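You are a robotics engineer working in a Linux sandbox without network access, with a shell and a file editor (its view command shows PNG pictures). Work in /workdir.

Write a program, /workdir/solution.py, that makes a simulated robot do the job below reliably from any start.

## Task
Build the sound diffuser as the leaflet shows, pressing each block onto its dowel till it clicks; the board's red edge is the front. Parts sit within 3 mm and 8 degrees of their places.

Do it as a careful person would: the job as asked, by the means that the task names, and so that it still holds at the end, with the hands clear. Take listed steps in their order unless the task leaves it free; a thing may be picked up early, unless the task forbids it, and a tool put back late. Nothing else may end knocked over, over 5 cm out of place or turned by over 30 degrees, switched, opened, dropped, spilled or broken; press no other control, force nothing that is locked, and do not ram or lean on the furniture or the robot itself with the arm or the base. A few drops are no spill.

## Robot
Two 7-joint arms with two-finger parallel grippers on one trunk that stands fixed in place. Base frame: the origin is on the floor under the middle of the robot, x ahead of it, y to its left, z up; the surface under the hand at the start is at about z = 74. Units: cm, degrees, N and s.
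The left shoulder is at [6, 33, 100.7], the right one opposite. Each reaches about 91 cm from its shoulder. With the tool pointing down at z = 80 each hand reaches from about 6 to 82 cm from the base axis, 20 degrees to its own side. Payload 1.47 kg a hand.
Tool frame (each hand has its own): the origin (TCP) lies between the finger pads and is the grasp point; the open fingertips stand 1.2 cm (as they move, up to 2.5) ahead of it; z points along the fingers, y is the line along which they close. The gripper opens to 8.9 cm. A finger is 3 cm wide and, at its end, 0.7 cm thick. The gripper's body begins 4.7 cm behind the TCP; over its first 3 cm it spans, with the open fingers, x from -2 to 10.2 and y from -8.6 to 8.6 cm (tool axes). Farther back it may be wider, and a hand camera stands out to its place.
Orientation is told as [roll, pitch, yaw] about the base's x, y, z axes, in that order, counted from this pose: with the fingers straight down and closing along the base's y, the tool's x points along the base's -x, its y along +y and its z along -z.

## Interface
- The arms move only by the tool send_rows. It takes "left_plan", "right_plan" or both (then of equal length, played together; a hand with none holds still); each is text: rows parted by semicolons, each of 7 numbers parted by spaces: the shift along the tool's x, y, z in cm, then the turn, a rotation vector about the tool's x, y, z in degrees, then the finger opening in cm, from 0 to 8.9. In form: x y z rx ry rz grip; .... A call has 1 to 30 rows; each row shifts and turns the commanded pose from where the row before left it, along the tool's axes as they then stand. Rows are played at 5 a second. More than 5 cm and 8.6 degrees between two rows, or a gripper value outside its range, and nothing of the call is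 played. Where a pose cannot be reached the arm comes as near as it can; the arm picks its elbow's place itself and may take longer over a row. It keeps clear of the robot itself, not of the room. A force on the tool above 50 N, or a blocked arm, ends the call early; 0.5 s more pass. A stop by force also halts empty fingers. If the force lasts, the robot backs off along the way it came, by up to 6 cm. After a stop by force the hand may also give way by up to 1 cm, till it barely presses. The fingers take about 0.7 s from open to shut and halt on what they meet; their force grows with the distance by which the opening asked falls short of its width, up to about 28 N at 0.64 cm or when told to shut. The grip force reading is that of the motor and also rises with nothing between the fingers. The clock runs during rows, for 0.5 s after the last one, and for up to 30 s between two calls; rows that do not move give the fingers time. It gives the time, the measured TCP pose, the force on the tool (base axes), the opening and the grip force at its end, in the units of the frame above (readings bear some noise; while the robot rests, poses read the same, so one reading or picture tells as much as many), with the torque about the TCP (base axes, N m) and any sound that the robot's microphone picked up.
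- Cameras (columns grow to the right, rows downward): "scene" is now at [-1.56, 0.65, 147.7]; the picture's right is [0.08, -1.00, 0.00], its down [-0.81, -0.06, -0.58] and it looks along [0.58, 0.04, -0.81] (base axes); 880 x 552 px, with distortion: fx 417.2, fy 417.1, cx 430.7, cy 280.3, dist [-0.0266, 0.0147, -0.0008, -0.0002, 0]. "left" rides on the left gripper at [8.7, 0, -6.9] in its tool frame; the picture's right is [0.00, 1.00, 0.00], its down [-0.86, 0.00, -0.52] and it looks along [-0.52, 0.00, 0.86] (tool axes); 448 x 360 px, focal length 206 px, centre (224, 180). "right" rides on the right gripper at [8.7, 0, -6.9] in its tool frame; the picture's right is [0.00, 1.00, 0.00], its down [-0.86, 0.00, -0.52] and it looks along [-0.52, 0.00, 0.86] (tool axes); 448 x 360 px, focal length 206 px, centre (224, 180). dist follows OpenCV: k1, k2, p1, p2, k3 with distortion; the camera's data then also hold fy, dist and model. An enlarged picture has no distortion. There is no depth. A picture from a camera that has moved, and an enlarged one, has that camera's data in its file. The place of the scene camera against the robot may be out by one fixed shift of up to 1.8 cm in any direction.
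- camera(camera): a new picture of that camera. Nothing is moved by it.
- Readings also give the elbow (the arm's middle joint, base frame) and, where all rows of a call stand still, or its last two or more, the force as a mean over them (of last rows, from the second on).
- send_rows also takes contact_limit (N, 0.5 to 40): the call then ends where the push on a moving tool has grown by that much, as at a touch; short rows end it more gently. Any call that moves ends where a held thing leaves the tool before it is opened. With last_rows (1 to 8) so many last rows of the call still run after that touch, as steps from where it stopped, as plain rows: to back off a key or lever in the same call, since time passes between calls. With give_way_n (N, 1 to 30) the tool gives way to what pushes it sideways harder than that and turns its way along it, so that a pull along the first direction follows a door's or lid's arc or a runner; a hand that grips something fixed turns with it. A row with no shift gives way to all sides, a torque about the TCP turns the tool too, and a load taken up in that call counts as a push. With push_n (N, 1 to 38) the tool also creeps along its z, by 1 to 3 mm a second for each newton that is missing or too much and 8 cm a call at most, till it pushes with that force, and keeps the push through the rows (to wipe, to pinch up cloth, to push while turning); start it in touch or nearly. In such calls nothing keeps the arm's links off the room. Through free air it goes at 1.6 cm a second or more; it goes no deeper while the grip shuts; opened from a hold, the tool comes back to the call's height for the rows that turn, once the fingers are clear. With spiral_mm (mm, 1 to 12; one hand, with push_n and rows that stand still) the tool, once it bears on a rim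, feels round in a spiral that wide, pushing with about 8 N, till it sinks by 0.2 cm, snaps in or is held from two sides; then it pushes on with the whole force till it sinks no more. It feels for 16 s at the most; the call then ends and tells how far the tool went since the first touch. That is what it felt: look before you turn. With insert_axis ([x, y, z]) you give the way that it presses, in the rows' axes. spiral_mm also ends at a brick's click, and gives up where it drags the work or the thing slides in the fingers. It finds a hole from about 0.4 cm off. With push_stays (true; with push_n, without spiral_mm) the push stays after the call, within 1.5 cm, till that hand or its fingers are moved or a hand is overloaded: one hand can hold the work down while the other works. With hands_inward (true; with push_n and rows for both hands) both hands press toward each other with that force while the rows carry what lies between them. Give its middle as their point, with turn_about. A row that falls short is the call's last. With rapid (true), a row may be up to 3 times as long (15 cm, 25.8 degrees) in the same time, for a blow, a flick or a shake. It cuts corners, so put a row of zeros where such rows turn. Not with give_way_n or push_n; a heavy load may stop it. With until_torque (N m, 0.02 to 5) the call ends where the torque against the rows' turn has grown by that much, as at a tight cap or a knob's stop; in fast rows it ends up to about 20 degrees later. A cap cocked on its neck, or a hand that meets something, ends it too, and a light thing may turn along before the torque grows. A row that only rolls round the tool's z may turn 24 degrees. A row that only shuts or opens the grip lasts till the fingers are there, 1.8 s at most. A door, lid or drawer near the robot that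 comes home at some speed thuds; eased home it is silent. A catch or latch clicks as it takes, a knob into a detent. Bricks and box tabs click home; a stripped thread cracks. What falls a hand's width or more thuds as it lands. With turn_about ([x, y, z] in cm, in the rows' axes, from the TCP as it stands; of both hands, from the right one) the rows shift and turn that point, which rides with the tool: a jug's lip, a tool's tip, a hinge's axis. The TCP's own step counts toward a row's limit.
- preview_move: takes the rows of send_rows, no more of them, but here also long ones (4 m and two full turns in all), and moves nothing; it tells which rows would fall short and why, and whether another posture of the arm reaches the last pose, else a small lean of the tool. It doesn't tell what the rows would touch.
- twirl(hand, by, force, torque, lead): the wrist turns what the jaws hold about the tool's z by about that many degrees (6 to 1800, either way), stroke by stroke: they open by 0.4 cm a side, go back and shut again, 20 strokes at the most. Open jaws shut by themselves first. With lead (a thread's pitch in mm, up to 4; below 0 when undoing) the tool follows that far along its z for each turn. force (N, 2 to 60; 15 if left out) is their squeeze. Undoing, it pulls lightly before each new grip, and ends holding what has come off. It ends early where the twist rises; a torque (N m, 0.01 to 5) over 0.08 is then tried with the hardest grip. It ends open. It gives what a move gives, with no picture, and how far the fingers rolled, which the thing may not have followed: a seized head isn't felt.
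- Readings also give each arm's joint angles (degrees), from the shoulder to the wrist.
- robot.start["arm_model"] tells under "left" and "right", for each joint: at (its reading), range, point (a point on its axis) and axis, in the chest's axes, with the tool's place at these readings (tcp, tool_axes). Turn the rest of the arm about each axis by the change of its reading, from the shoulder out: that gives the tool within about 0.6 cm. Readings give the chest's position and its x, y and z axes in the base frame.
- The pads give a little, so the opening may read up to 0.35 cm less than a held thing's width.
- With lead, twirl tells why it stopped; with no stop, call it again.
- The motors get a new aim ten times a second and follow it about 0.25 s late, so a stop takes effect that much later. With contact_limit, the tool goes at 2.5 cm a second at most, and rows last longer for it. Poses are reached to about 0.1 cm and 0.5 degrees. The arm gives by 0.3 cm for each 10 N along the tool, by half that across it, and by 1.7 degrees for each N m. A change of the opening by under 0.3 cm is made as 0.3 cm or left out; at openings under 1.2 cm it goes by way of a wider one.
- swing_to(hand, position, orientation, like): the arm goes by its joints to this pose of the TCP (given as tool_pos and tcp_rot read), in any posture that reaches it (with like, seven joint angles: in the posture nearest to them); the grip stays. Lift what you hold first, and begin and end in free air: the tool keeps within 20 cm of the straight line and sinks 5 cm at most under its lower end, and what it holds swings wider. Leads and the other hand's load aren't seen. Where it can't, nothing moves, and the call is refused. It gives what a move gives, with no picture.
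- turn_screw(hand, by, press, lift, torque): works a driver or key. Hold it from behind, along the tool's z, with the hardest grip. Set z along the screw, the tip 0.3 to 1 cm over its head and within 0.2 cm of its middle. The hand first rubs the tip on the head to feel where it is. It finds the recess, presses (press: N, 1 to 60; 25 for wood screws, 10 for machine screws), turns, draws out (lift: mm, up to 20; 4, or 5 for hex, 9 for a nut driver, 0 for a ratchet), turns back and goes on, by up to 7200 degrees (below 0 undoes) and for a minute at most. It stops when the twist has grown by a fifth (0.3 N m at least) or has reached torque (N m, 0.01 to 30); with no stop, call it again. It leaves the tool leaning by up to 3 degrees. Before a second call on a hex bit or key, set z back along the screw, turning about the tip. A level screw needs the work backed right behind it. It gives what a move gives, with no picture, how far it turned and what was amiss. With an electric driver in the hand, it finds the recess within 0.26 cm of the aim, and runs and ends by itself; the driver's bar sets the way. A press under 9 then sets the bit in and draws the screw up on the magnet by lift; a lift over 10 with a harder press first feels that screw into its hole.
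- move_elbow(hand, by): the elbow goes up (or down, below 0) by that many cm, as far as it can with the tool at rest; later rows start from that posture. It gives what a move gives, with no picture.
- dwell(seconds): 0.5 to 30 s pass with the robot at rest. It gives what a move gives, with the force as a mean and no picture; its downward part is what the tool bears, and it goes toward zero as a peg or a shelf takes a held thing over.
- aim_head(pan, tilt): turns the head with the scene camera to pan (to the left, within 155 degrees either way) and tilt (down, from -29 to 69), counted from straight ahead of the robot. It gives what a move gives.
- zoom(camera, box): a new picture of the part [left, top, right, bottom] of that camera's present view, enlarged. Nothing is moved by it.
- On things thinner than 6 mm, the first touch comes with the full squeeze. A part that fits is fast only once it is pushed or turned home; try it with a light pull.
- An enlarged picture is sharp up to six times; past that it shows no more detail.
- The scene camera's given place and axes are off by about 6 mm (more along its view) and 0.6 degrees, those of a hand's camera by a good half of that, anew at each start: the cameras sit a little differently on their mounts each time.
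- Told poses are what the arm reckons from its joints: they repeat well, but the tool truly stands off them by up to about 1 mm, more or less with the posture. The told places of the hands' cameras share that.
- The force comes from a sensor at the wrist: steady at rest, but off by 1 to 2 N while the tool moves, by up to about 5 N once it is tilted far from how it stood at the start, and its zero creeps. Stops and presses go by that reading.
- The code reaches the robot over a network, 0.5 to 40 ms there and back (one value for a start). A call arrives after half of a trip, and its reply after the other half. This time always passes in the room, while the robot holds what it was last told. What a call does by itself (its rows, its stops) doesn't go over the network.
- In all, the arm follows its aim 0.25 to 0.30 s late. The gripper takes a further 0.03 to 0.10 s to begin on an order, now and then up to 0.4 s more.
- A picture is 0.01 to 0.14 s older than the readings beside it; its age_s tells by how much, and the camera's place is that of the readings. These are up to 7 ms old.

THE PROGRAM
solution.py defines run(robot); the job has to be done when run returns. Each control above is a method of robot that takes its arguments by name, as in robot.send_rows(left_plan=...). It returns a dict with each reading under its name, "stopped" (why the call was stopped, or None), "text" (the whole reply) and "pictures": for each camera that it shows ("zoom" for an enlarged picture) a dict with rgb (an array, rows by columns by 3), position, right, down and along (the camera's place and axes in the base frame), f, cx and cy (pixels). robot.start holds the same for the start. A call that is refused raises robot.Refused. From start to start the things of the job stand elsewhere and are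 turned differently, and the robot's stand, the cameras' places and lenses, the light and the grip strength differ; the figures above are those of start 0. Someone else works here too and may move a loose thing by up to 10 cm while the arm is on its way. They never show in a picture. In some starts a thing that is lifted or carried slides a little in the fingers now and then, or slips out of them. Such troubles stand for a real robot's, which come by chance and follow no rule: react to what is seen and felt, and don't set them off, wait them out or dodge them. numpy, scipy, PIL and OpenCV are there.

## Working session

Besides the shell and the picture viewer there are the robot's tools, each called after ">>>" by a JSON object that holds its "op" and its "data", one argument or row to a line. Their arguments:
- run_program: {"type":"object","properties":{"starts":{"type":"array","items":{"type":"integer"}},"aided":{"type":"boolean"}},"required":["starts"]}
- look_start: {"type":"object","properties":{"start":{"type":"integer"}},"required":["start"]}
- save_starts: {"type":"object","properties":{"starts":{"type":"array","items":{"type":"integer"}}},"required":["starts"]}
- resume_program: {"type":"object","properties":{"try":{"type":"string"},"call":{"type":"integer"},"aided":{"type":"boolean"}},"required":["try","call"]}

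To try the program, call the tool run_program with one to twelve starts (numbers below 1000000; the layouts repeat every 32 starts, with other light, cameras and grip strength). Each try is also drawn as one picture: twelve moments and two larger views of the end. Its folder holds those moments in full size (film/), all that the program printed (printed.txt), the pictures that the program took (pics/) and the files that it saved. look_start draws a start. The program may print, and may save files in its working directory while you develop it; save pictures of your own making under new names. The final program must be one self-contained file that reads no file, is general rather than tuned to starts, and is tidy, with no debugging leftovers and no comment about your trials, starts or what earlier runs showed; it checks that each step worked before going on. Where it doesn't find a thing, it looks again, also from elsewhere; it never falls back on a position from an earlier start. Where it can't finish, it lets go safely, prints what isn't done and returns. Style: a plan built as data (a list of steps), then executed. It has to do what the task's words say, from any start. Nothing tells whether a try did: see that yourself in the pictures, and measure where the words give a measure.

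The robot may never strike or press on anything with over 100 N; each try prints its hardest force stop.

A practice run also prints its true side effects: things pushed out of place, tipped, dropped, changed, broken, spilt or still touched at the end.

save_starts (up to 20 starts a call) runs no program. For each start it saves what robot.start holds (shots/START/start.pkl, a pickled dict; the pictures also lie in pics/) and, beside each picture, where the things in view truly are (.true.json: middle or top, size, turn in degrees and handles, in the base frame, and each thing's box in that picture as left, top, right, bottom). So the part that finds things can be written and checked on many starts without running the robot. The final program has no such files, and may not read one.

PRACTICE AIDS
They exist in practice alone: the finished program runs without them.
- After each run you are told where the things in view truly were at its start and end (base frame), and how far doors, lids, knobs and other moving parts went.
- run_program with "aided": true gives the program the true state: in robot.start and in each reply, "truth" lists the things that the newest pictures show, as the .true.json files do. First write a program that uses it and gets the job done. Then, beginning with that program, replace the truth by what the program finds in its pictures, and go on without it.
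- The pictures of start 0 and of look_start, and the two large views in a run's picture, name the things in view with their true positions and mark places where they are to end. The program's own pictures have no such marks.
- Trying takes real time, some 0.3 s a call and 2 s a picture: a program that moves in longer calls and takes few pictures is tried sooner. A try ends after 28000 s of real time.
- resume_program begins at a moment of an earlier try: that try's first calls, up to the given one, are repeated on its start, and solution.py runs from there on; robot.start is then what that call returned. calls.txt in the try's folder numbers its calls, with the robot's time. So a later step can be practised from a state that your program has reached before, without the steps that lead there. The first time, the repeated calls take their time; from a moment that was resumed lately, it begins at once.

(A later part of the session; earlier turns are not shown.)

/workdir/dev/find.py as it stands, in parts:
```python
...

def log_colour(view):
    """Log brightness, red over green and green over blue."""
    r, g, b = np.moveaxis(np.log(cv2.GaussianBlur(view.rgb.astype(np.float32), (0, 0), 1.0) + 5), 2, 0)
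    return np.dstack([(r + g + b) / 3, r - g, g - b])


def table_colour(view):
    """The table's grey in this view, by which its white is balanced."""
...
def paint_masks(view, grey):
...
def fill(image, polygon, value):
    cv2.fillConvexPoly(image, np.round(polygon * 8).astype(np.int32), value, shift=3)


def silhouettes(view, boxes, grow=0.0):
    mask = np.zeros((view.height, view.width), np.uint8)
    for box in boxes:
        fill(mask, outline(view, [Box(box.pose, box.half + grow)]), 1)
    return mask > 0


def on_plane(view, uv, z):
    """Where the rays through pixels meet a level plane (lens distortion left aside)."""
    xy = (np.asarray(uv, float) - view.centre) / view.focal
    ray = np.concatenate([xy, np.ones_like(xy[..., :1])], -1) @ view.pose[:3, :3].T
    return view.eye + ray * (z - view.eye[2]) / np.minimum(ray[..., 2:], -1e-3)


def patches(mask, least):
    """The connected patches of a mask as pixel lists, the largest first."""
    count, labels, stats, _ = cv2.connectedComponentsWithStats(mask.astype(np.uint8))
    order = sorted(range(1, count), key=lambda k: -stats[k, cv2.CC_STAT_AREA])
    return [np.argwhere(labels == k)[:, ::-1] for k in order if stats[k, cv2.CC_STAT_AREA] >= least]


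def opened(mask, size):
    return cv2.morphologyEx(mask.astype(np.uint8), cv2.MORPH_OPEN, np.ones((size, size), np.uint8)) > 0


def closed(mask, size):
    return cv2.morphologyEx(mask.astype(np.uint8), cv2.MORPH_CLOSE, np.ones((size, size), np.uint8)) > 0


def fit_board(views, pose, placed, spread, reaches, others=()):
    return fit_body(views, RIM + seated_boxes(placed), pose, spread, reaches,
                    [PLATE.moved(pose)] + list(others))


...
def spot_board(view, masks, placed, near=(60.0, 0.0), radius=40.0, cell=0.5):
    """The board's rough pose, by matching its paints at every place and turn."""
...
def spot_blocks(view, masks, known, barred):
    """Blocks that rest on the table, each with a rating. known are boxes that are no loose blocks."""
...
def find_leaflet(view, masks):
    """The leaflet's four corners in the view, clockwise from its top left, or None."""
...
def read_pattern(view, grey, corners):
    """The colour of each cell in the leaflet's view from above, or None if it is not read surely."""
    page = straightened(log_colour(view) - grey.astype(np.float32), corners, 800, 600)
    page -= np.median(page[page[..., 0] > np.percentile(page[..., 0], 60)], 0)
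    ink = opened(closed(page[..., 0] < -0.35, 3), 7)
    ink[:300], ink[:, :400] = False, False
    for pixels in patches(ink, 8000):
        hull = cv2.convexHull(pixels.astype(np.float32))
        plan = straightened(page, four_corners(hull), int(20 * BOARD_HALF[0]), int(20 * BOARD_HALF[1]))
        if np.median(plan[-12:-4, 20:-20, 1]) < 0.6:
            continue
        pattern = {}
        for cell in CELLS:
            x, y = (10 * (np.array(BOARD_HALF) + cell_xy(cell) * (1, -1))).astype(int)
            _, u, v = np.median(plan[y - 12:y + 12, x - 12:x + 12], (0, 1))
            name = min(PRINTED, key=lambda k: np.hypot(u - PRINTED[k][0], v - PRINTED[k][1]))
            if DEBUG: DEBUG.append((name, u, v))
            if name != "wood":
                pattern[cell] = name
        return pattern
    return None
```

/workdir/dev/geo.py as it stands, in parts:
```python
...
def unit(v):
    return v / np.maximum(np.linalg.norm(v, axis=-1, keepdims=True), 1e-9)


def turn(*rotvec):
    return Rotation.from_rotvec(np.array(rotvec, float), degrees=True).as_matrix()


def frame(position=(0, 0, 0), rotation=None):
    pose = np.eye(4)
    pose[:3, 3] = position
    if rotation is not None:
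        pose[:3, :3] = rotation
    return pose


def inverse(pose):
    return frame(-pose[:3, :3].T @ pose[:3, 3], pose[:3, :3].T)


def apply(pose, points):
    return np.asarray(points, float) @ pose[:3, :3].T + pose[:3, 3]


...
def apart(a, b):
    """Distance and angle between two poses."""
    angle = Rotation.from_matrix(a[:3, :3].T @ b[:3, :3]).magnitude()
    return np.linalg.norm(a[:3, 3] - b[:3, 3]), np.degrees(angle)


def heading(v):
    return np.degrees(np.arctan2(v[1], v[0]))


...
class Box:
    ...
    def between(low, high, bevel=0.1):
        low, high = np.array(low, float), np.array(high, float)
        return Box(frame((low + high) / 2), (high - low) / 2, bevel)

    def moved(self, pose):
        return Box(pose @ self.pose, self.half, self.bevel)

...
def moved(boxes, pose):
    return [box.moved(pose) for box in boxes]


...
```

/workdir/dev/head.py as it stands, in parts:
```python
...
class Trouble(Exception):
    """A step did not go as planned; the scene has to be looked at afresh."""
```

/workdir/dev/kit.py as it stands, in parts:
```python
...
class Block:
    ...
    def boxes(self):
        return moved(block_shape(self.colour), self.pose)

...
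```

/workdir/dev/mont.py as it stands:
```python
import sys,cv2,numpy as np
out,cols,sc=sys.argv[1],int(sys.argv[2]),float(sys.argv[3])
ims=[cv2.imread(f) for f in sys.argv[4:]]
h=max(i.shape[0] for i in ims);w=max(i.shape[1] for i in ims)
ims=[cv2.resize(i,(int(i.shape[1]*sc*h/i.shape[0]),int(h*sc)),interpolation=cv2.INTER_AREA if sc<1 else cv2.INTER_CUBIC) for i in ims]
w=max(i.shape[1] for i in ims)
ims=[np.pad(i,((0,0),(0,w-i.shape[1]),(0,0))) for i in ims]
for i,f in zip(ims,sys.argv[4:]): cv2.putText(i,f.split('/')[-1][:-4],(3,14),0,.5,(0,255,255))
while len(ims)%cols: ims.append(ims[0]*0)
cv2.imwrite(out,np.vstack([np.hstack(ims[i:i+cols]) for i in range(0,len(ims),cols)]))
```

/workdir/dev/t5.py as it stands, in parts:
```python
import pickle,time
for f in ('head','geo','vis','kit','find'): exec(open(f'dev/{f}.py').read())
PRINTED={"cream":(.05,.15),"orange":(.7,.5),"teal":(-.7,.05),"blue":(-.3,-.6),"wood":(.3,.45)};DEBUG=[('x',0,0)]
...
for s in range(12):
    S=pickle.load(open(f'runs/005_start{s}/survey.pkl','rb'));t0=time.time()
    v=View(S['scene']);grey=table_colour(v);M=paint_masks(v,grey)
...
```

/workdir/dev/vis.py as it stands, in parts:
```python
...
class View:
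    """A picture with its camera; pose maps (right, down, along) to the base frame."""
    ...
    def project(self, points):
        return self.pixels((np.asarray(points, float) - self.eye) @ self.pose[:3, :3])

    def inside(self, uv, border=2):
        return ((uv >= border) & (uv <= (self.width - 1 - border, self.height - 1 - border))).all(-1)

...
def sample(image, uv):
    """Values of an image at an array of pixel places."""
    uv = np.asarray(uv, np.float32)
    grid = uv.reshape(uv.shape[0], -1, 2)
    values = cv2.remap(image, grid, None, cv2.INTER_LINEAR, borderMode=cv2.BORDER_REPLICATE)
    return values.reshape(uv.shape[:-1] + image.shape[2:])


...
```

```bash
cd /workdir && cat > dev/t6.py <<'E'
import pickle
for f in ('head','geo','vis','kit','find'): exec(open(f'dev/{f}.py').read())
fs=[]
for s in (1,2,3,5,7,10):
    S=pickle.load(open(f'runs/005_start{s}/survey.pkl','rb'))
    v=View(S['scene']);im=np.clip(v.rgb[...,::-1]*1.5,0,255).astype(np.uint8).copy()
    for y in (60,80,100,120,-80,-100):
        P=v.project([(x,y,0) for x in range(0,130,5)]).astype(np.int32);cv2.polylines(im,[P],0,(0,255,255),1)
        cv2.putText(im,str(y),tuple(int(a) for a in P[6]),0,.5,(0,255,255))
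    for y in (50,70):
        P=v.project([(x,y,74) for x in range(30,100,5)]).astype(np.int32);cv2.polylines(im,[P],0,(255,0,255),1)
    cv2.imwrite(f'v/w{s}.png',im);fs.append(f'v/w{s}.png')
import os;os.system('python dev/mont.py v/a.png 2 0.8 '+' '.join(fs))
E
python dev/t6.py
```

```text
(no output)
```

View /workdir/v/a.png

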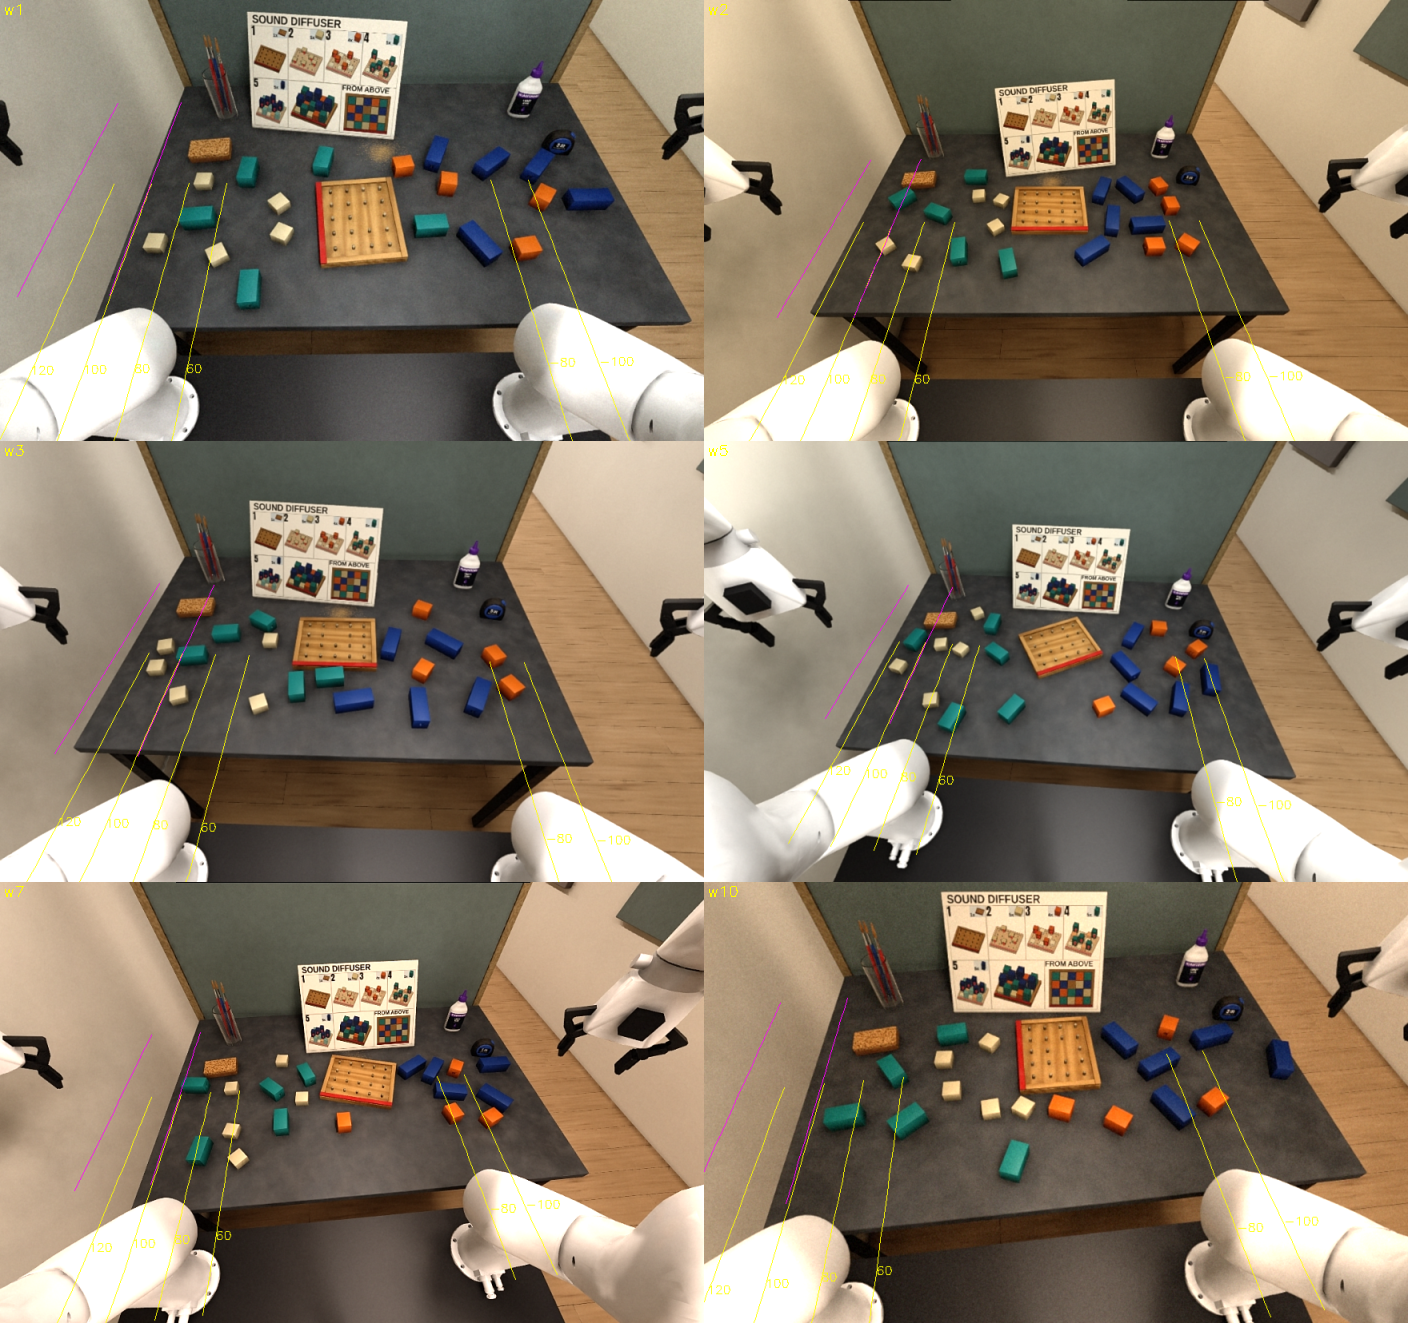

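```bash
cd /workdir
cat > dev/arm.py <<'E'
# ---------------------------------------------------------------- the arms

JOINT_GIVE = 1e-5 * np.array([0.85, 0.85, 1.2, 1.1, 1.8, 2.0, 1.5])  # rad for each N cm
TOOL_GIVE, TOOL_TWIST = np.array([0.016, 0.016, 0.03]), 0.0165  # cm for each N, degrees for each N cm
JOINT_LOW = np.array([-150, -100, -120, 38, -165, -80, -168])
JOINT_HIGH = np.array([150, 105, 120, 172, 165, 135, 168])
BELOW = unit(np.array([(0, 0, -1)] + [(np.cos(a), np.sin(a), z) for a in np.arange(6) * np.pi / 3 for z in (0, -1)]))


def fingertip(gap):
    """How far the fingertips stand ahead of the TCP."""
    return np.sqrt(5.9 ** 2 - (gap / 2 - 0.7) ** 2) - 3.36


def jaw_boxes(gap):
    """The four boxes of the fingers and the four of their links, in the tool's frame."""
    tip, side = fingertip(gap), gap / 2
    parts = [Box.between((-1.5, side, tip - 0.9), (1.5, side + 0.7, tip)),
             Box.between((-1.5, side, tip - 4.5), (1.5, side + 1.5, tip - 0.9)),
             Box(frame((0, side + 3.0, tip - 6.0), turn(-39, 0, 0)), np.array([0.9, 2.6, 0.6])),
             Box.between((-0.9, 3.0, -10.0), (0.9, min(side + 5.2, 8.8), tip - 7.2))]
    return [box.moved(frame(rotation=turn(0, 0, angle))) for box in parts for angle in (0, 180)]


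PALM = Box.between((-2.2, -5.1, -7.6), (2.2, 5.1, -4.6))
HOUSING = [PALM, Box.between((-3.8, -5.1, -15.5), (3.8, 5.1, -7.6)),
           Box(frame((9.3, 0, -7.9), turn(0, -31, 0)), np.array([1.4, 1.4, 1.3])),
           Box(frame((6.3, 0, -10.3), turn(0, -34, 0)), np.array([3.0, 1.0, 0.6]))]


def skin(boxes, spacing):
    """Points spread over the faces of boxes."""
    points = []
    for box in boxes:
        steps = [np.linspace(-1, 1, int(np.ceil(2 * half / spacing)) + 1) for half in box.half]
        grid = np.array(list(itertools.product(*steps)))
        points.append(apply(box.pose, grid[np.abs(grid).max(1) == 1] * box.half))
    return np.vstack(points)


@functools.lru_cache(maxsize=None)
def hand_points(gap):
    """Points on the fingers and on the rest of the hand, in the tool's frame."""
    jaws = jaw_boxes(gap)
    return skin(jaws[:4], 1.0), skin(jaws[4:] + HOUSING, 2.0)


def spread_out(poses, points):
    """The same points under each of many poses."""
    return points @ poses[:, :3, :3].transpose(0, 2, 1) + poses[:, None, :3, 3]


class Chain:
    """An arm's kinematics, worked out for many postures at once."""

    def __init__(self, start, side):
        model = start["arm_model"][side]
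        chest = frame(start["chest position"], np.array(start["chest axes"]).T)
        self.at = np.array(model["at"])
        self.points = apply(chest, model["point"])
        self.axes = unit(np.array(model["axis"]) @ chest[:3, :3].T)
        self.crosses = [np.cross(np.eye(3), axis) for axis in self.axes]
        self.tool = chest @ frame(model["tcp"], Rotation.from_matrix(np.array(model["tool_axes"]).T).as_matrix())
        self.shoulder = self.points[0]

    def forward(self, joints):
        """The tool's poses, and a point and the axis of each joint."""
        angles = np.radians(joints - self.at)[:, :, None, None]
        rotation, shift = np.tile(np.eye(3), (len(joints), 1, 1)), np.zeros((len(joints), 3))
        points, axes = [], []
        for k, cross in enumerate(self.crosses):
            points.append(rotation @ self.points[k] + shift)
            axes.append(rotation @ self.axes[k])
            rotation = rotation @ (np.eye(3) + np.sin(angles[:, k]) * cross + (1 - np.cos(angles[:, k])) * (cross @ cross))
            shift = points[-1] - rotation @ self.points[k]
        poses = np.tile(np.eye(4), (len(joints), 1, 1))
        poses[:, :3, :3], poses[:, :3, 3] = rotation, shift
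        return poses @ self.tool, np.stack(points, 1), np.stack(axes, 1)

    def first_guess(self, poses):
        way = poses[:, :3, 3] - 15 * poses[:, :3, 2] - self.shoulder
        joints = np.tile([0.0, 10, 0, 100, 0, 60, 0], (len(poses), 1))
        joints[:, 0] = np.degrees(np.arctan2(way[:, 1], way[:, 0])) * self.axes[0, 2]
        reached, _, axes = self.forward(joints)
        rest = reached[:, :3, :3].transpose(0, 2, 1) @ poses[:, :3, :3]
        roll = np.arctan2(rest[:, 1, 0] - rest[:, 0, 1], rest[:, 0, 0] + rest[:, 1, 1])
        joints[:, 6] = np.degrees(roll) * (axes[:, 6] * reached[:, :3, 2]).sum(1)
        return joints

    def solve(self, poses, near=None):
        """Joint angles for the poses with the elbow up, and whether each pose is reached with joints to spare."""
        joints = self.first_guess(poses) if near is None else np.array(near, float)
        for remaining in range(30 if near is None else 14, 0, -1):
            reached, points, axes = self.forward(joints)
            twist = Rotation.from_matrix(poses[:, :3, :3] @ reached[:, :3, :3].transpose(0, 2, 1)).as_rotvec()
            miss = np.hstack([poses[:, :3, 3] - reached[:, :3, 3], 25 * twist])
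            slopes = np.concatenate([np.cross(axes, reached[:, None, :3, 3] - points), 25 * axes], 2)
            wish = np.zeros_like(joints)
            wish[:, 2] = -0.3 * np.radians(joints[:, 2]) * (remaining > 8)
            rest = miss[..., None] - slopes.transpose(0, 2, 1) @ wish[..., None]
            pull = np.linalg.solve(slopes.transpose(0, 2, 1) @ slopes + 4 * np.eye(6), rest)
            step = np.degrees(wish + (slopes @ pull)[..., 0])
            joints = joints + step * np.minimum(1, 25 / np.abs(step).max(1, keepdims=True).clip(1e-9))
            joints[:, 3] = joints[:, 3].clip(30, 178)
            joints[:, 6] = (joints[:, 6] + 180) % 360 - 180
        within = ((joints > JOINT_LOW) & (joints < JOINT_HIGH)).all(1)
        return joints, within & (np.linalg.norm(miss, axis=1) < 0.1)

    def link_points(self, joints):
        """Points on the underside of the forearm and the wrist."""
        poses, points, _ = self.forward(joints)
        elbow, wrist, tool, ahead = points[:, 3], points[:, 5], poses[:, :3, 3], poses[:, :3, 2]
        middles = [wrist + share * (elbow - wrist) for share in (0, 0.12, 0.25, 0.4, 0.6)]
        middles += [tool - back * ahead for back in (18, 22, 26)]
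        return (np.stack(middles, 1)[:, :, None] + 5.0 * BELOW).reshape(len(joints), -1, 3)

    def give(self, joints, force, point):
        """The shift and turn by which the tool yields to a force at a point."""
        poses, points, axes = (part[0] for part in self.forward(joints[None]))
        tool, rotation = poses[:3, 3], poses[:3, :3]
        torque = np.cross(point - tool, force)
        slopes = np.hstack([np.cross(axes, tool - points), axes])
        twist = slopes.T @ (JOINT_GIVE * (slopes @ np.concatenate([force, torque])))
        return np.concatenate([twist[:3] + rotation @ (TOOL_GIVE * (force @ rotation)),
                               np.degrees(twist[3:]) + TOOL_TWIST * torque])


def strain(joints):
    """How awkward postures are: a stretched elbow, a straight wrist, joints near their ends."""
    return (np.maximum(0, 62 - joints[:, 3]) / 20 + np.maximum(0, 15 - np.abs(joints[:, 5])) / 30
            + np.maximum(0, np.abs(joints[:, 6]) - 145) / 25 + np.maximum(0, joints[:, 3] - 155) / 15)


class Camera:
    """A camera, with the correction to its told pose."""

    def __init__(self, robot, name):
        self.robot, self.name = robot, name
        self.fix = np.eye(4)
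        self.latest = View(robot.start["pictures"][name])

    def blockers(self):
        return []

    def outlook(self):
        """The geometry of the picture that the camera would take now."""
        self.latest.pose = self.latest.told @ self.fix
        return self.latest

    def whole(self):
        self.latest = View(self.robot.camera(camera=self.name)["pictures"][self.name], self.fix, self.blockers())
        return self.latest

    def close_up(self, points):
        """An enlarged picture that just holds the points."""
        view = self.outlook()
        size = np.array([view.width, view.height])
        uv = np.clip(view.project(points), 0, size)
        span = size * np.clip((np.ptp(uv, axis=0) / size).max(), 1 / 6, 0.9)
        corner = np.clip((uv.min(0) + uv.max(0) - span) / 2, 0, size - span)
        reply = self.robot.zoom(camera=self.name, box=[int(v) for v in (*corner, *(corner + span))])
        return View(reply["pictures"]["zoom"], self.fix, self.blockers())


class Arm(Camera):
    """An arm with its gripper and its hand camera."""

    def __init__(self, robot, side):
        super().__init__(robot, side)
        self.chain = Chain(robot.start, side)
        self.clicks = 0
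        self.held = None
        self.note(robot.start)
        self.aim, self.grip = self.pose, min(self.gap, 8.9)
        self.mount = inverse(self.pose) @ self.latest.told

    def note(self, reply):
        rotation = Rotation.from_euler("xyz", reply[self.name + "_tcp_rot"], degrees=True).as_matrix()
        self.pose = frame(reply[self.name + "_tool_pos"], rotation @ TOOL_DOWN)
        self.joints = np.array(reply[self.name + "_joint angles"])
        self.force = np.array(reply[self.name + "_force"])
        self.torque = np.array(reply[self.name + "_ft_torque"])
        self.gap = reply[self.name + "_finger_gap"]
        self.stopped = reply["stopped"]
        self.clicks += any(line.startswith("heard") and ("snap" in line or "click" in line)
                           for line in reply["text"].splitlines())
        note_reply(self, reply)  #D

    def blockers(self):
        return moved([Box(box.pose, box.half + 0.12) for box in jaw_boxes(self.gap) + [PALM]], self.pose)

    def outlook(self):
        self.latest.told = self.pose @ self.mount
        return super().outlook()

    def rest(self):
        self.note(self.robot.dwell(seconds=0.5))

    def glide(self, *goals, step=2.5, still=0, **options):
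        """Moves in straight lines through the goals; tells whether it got there without a stop."""
        rows, at = [], self.aim
        for goal in goals:
            distance, angle = apart(at, goal)
            count = int(max(distance / step, angle / 6)) + 1
            twist = Rotation.from_matrix(at[:3, :3].T @ goal[:3, :3]).as_rotvec(degrees=True) / count
            shift = (goal[:3, 3] - at[:3, 3]) @ at[:3, :3] / count
            rows += [(*(shift @ turn(*(twist * k))), *twist) for k in range(count)]
            at = goal
        rows += [(0,) * 6] * still
        for first in range(0, len(rows), 30):
            plan = ";".join(" ".join(f"{v:.4f}" for v in (*row, self.grip)) for row in rows[first:first + 30])
            self.note(self.robot.send_rows(**{self.name + "_plan": plan}, **options))
            if self.stopped:
                self.aim = self.pose
                return False
        self.aim = at
        return True

    def set_grip(self, opening):
        self.grip = float(np.clip(opening, 0, 8.9))
        self.glide(still=1)

    def swing(self, goal, joints):
        angles = Rotation.from_matrix(goal[:3, :3] @ TOOL_DOWN.T).as_euler("xyz", degrees=True)
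        try:
            self.note(self.robot.swing_to(hand=self.name, position=goal[:3, 3].tolist(),
                                          orientation=angles.tolist(), like=joints.tolist()))
        except self.robot.Refused as refusal:
            raise Trouble(f"the {self.name} arm cannot swing there ({refusal})") from refusal
        distance, angle = apart(self.pose, goal)
        self.aim = goal
        if self.stopped or distance > 0.6 or angle > 3:
            self.aim = self.pose
            raise Trouble(f"the {self.name} arm did not arrive ({self.stopped})")


E
cat > dev/room.py <<'E'
# ---------------------------------------------------------------- what stands in the way

GRID, GRID_CORNER, GRID_SHAPE = 0.25, np.array([0.0, -100.0]), (800, 520)
GRID_XY = np.dstack(np.meshgrid(np.arange(GRID_SHAPE[1]), np.arange(GRID_SHAPE[0]))) * GRID + GRID_CORNER
MARGINS = (0.25, 0.5, 1.0, 1.75)


def on_grid(image, points):
    column = np.clip((points[..., 0] - GRID_CORNER[0]) / GRID + 0.5, 0, GRID_SHAPE[1] - 1).astype(np.intp)
    row = np.clip((points[..., 1] - GRID_CORNER[1]) / GRID + 0.5, 0, GRID_SHAPE[0] - 1).astype(np.intp)
    return image[row, column]


def depth_inside(mask):
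    """For each grid cell, its distance from the nearest cell outside the mask."""
    return cv2.distanceTransform(mask.astype(np.uint8), cv2.DIST_L2, 5) * GRID


class Terrain:
    """The height over the table of whatever stands on it; a hand above it may go straight up and down."""

    def __init__(self, ground, boxes):
        heights = np.zeros(GRID_SHAPE, np.float32)
        for corners in sorted((box.corners() for box in boxes), key=lambda c: c[:, 2].max()):
            hull = cv2.convexHull(((corners[:, :2] - GRID_CORNER) / GRID).astype(np.float32))[:, 0]
            fill(heights, hull, float(corners[:, 2].max() - TABLE))
        self.heights = np.maximum(heights, ground)
        self.swollen = {}

    def overlap(self, points, margin):
        """How far each set of points would have to rise to keep the margin."""
        if margin not in self.swollen:
            size = 2 * round(margin / GRID) + 1
            grown = cv2.dilate(self.heights, cv2.getStructuringElement(cv2.MORPH_ELLIPSE, (size, size)))
            self.swollen[margin] = TABLE + np.where(grown > 0, grown + margin, 0.3)
        return (on_grid(self.swollen[margin], points) - points[..., 2]).max(-1)

    def room(self, points):
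        """The widest margin that each set of points keeps, or zero."""
        room, left = np.zeros(len(points)), np.arange(len(points))
        for margin in MARGINS:
            left = left[self.overlap(points[left], margin) <= 0]
            room[left] = margin
        return room


def leaflet_pose(view, corners):
    """The leaflet as a thin box; its foot rests on the table and its sides are square to the foot."""
    right, left = on_plane(view, corners[2:], TABLE)
    along = unit(right - left)
    rays = on_plane(view, corners[:2], TABLE) - view.eye
    reach = np.linalg.lstsq(np.stack([-rays[0], rays[1]], 1), right - left, rcond=None)[0]
    rise = (view.eye + rays * reach[:, None]).mean(0) - (left + right) / 2
    rise -= along * (rise @ along)
    pose = frame((left + right + rise) / 2, np.stack([along, unit(rise), np.cross(along, unit(rise))], 1))
    return Box(pose, np.array([np.linalg.norm(right - left), np.linalg.norm(rise), 0.4]) / 2)


def leaflet_heights(leaflet):
    """A ramp up the leaflet's face, and its full height for a little way behind it."""
    offset = GRID_XY - leaflet.pose[:2, 3]
    normal, top = leaflet.pose[:3, 2], leaflet.corners()[:, 2].max() - TABLE
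    ramp = leaflet.pose[2, 3] - TABLE + (0.4 - offset @ normal[:2]) / max(normal[2], 0.02)
    near = (np.abs(offset @ leaflet.pose[:2, 0]) < leaflet.half[0] + 0.5) & (offset @ normal[:2] > -15)
    return (np.clip(ramp, 0, top) * near).astype(np.float32)


def table_top(view, masks, known):
    """Each grid cell's distance inside the table's outline; negative outside."""
    uv = view.project(np.dstack([GRID_XY, np.full(GRID_SHAPE, TABLE)]))
    bare = (masks["table"] | silhouettes(view, known, 0.5)).astype(np.float32)
    bare = (sample(bare, uv) > 0.5) & view.inside(uv) & (GRID_XY[..., 0] > 30)
    top = np.zeros(GRID_SHAPE, np.uint8)
    fill(top, cv2.convexHull(patches(opened(bare, 17), 1)[0].astype(np.float32))[:, 0], 1)
    return depth_inside(top) - depth_inside(1 - top)


def clutter_heights(view, masks, known, top):
    """The most that unknown things on the table can measure in height, given what they hide of it."""
    strange = opened(closed(~masks["table"] & ~silhouettes(view, known, 0.7), 3), 5)
    angles, ranges = np.radians(np.arange(-80, 80, 0.2)), np.arange(20, 220, 0.5)
    ways = np.stack([np.cos(angles), np.sin(angles), 0 * angles], 1)
    points = np.array([*view.eye[:2], TABLE]) + ways[:, None] * ranges[:, None]
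    blocked = sample(strange.astype(np.float32), view.project(points)) > 0.5
    blocked &= np.maximum.accumulate(~blocked & (on_grid(top, points) > 0), 1)
    ends = np.minimum.accumulate(np.where(blocked, 1e3, ranges)[:, ::-1], 1)[:, ::-1]
    heights = np.minimum((view.eye[2] - TABLE) * (1 - ranges / ends), 26).astype(np.float32)
    x, y = np.moveaxis(GRID_XY - view.eye[:2], 2, 0)
    places = np.dstack([(np.hypot(x, y) - ranges[0]) / 0.5, np.degrees(np.arctan2(y, x) - angles[0]) / 0.2])
    return sample(heights, places) * (top > 2)


def wall_heights(top):
    """Nothing is known of the room beside and behind the table, so the hands stay out of it."""
    front = GRID_XY[..., 0][top > 0].min()
    beside = np.where(GRID_XY[..., 0] < front + 6, on_grid(top, np.dstack([np.full(GRID_SHAPE, front + 6), GRID_XY[..., 1]])), top)
    return np.where((beside < -13) & (np.abs(GRID_XY[..., 1]) > 64), 150, 0).astype(np.float32)


E
python - <<'E'
import re
s=open('/workdir/dev/find.py').read()
s=s.replace("            if DEBUG: DEBUG.append((name, u, v))\n","")
s=s.replace("def log_colour(view):",'''PRINTED = {"cream": (0.09, 0.28), "orange": (0.8, 0.92), "teal": (-1.02, 0.04), "blue": (-0.32, -0.71),
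           "wood": (0.34, 0.59)}  # the leaflet's inks, as red over green and green over blue


def log_colour(view):''',1)
open('/workdir/dev/find.py','w').write(s)
E
cat > dev/t7.py <<'E'
import pickle,time,os
for f in ('head','geo','vis','kit','find','arm','room'): exec(open(f'dev/{f}.py').read())
np.set_printoptions(precision=2,suppress=True,linewidth=150)
fs=[]
for s in range(12):
    S=pickle.load(open(f'runs/005_start{s}/survey.pkl','rb'))
    v=View(S['scene']);grey=table_colour(v);M=paint_masks(v,grey)
    B=spot_board(v,M,{});t=S['truth'][0];Bt=frame(np.array(t['centre'])-[0,0,1.5],turn(0,0,t['yaw']))
    zb=View(S['zb'])
    B1,sh,n=fit_board([zb],B,{},(2,2,2,1,1,4),(1.5,1,.6,.4,.25,.15,.15))
    Bt=frame(Bt[:3,3],turn(0,0,heading(B1[:3,0])))
    fix=inverse(zb.told)@Bt@inverse(B1)@zb.told
    v=View(S['scene'],fix);zf=View(S['zf'],fix);Lz=find_leaflet(zf,paint_masks(zf,grey));leaf=leaflet_pose(zf,Lz)
    found=[];known=moved(RIM+[PLATE],Bt)+[leaf]
    for k in ('zl','zr'):
        z=View(S[k],fix)
        found+=spot_blocks(z,paint_masks(z,grey),known,np.zeros((z.height,z.width),bool))
    bl=[]
    for r,b in sorted(found,key=lambda f:-f[0]):
        if all(np.linalg.norm(b.centre-o.centre)>2.5 for o in bl): bl.append(b)
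    known+=[x for b in bl for x in b.boxes()];t0=time.time()
    top=table_top(v,M,known);cl=clutter_heights(v,M,known,top);g=np.maximum.reduce([cl,leaflet_heights(leaf),wall_heights(top)])
    T=Terrain(g,moved(RIM+[PLATE],Bt)+[x for b in bl for x in b.boxes()])
    print(s,len(bl),'leaf',leaf.pose[:3,3],leaf.half*2,'lean %.1f'%np.degrees(np.arcsin(leaf.pose[2,2])),'%.2f'%(time.time()-t0))
    im=cv2.applyColorMap(np.clip(T.heights*12,0,255).astype(np.uint8),cv2.COLORMAP_JET);im[(T.heights==0)]=(60,60,60);im[(T.heights==0)&(top<0)]=0
    cv2.imwrite(f'v/w{s}.png',im.transpose(1,0,2)[::-1,::-1]);fs.append(f'v/w{s}.png')
    pickle.dump(dict(board=Bt,blocks=[(b.colour,b.pose) for b in bl],cl=cl,leaf=(leaf.pose,leaf.half),top=top,truth=S['truth']),open(f'v/lay{s}.pkl','wb'))
os.system('python dev/mont.py v/a.png 3 0.55 '+' '.join(fs))
E
python dev/t7.py; grep -n "zoom" runs/005_start0/solution.py | tail -8
```

```text
0 19 leaf [91.58  5.58 87.17] [42.2  30.22  0.4 ] lean 29.4 0.13
1 19 leaf [87.46  4.91 87.2 ] [42.25 30.26  0.4 ] lean 29.3 0.12
2 19 leaf [81.14 -6.06 96.72] [42.02 47.92  0.4 ] lean -18.5 0.10
3 19 leaf [95.54 13.22 87.02] [42.45 30.29  0.4 ] lean 30.7 0.10
4 19 leaf [ 83.87 -10.31  90.71] [42.06 33.47  0.4 ] lean 3.3 0.10
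5 19 leaf [89.55 -0.17 87.27] [42.28 30.38  0.4 ] lean 29.1 0.11
6 19 leaf [ 96.81 -15.65  87.14] [42.1  30.16  0.4 ] lean 29.4 0.11
7 19 leaf [ 86.07 -14.66  87.26] [42.26 30.34  0.4 ] lean 29.0 0.11
8 19 leaf [90.51 14.69 87.19] [42.24 30.29  0.4 ] lean 29.4 0.11
9 19 leaf [83.02 -9.37 91.81] [42.13 35.73  0.4 ] lean 4.6 0.10
10 19 leaf [77.39 -3.6  93.03] [42.24 38.56  0.4 ] lean -9.2 0.11
11 19 leaf [96.61 12.93 86.68] [43.07 30.51  0.4 ] lean 33.8 0.10
47:def zoomat(robot,name,c,P,half):
51:    return robot.zoom(camera=name,box=[int(u-hx),int(v-hy),int(u+hx),int(v+hy)])['pictures']['zoom']
102:    out['zl']=zoomat(robot,'scene',c,[54,31,75],190)
103:    out['zr']=zoomat(robot,'scene',c,[54,-31,75],190)
105:    out['zb']=zoomat(robot,'scene',c,b['centre'],90)
106:    out['zf']=zoomat(robot,'scene',c,[88,0,86],170)
```

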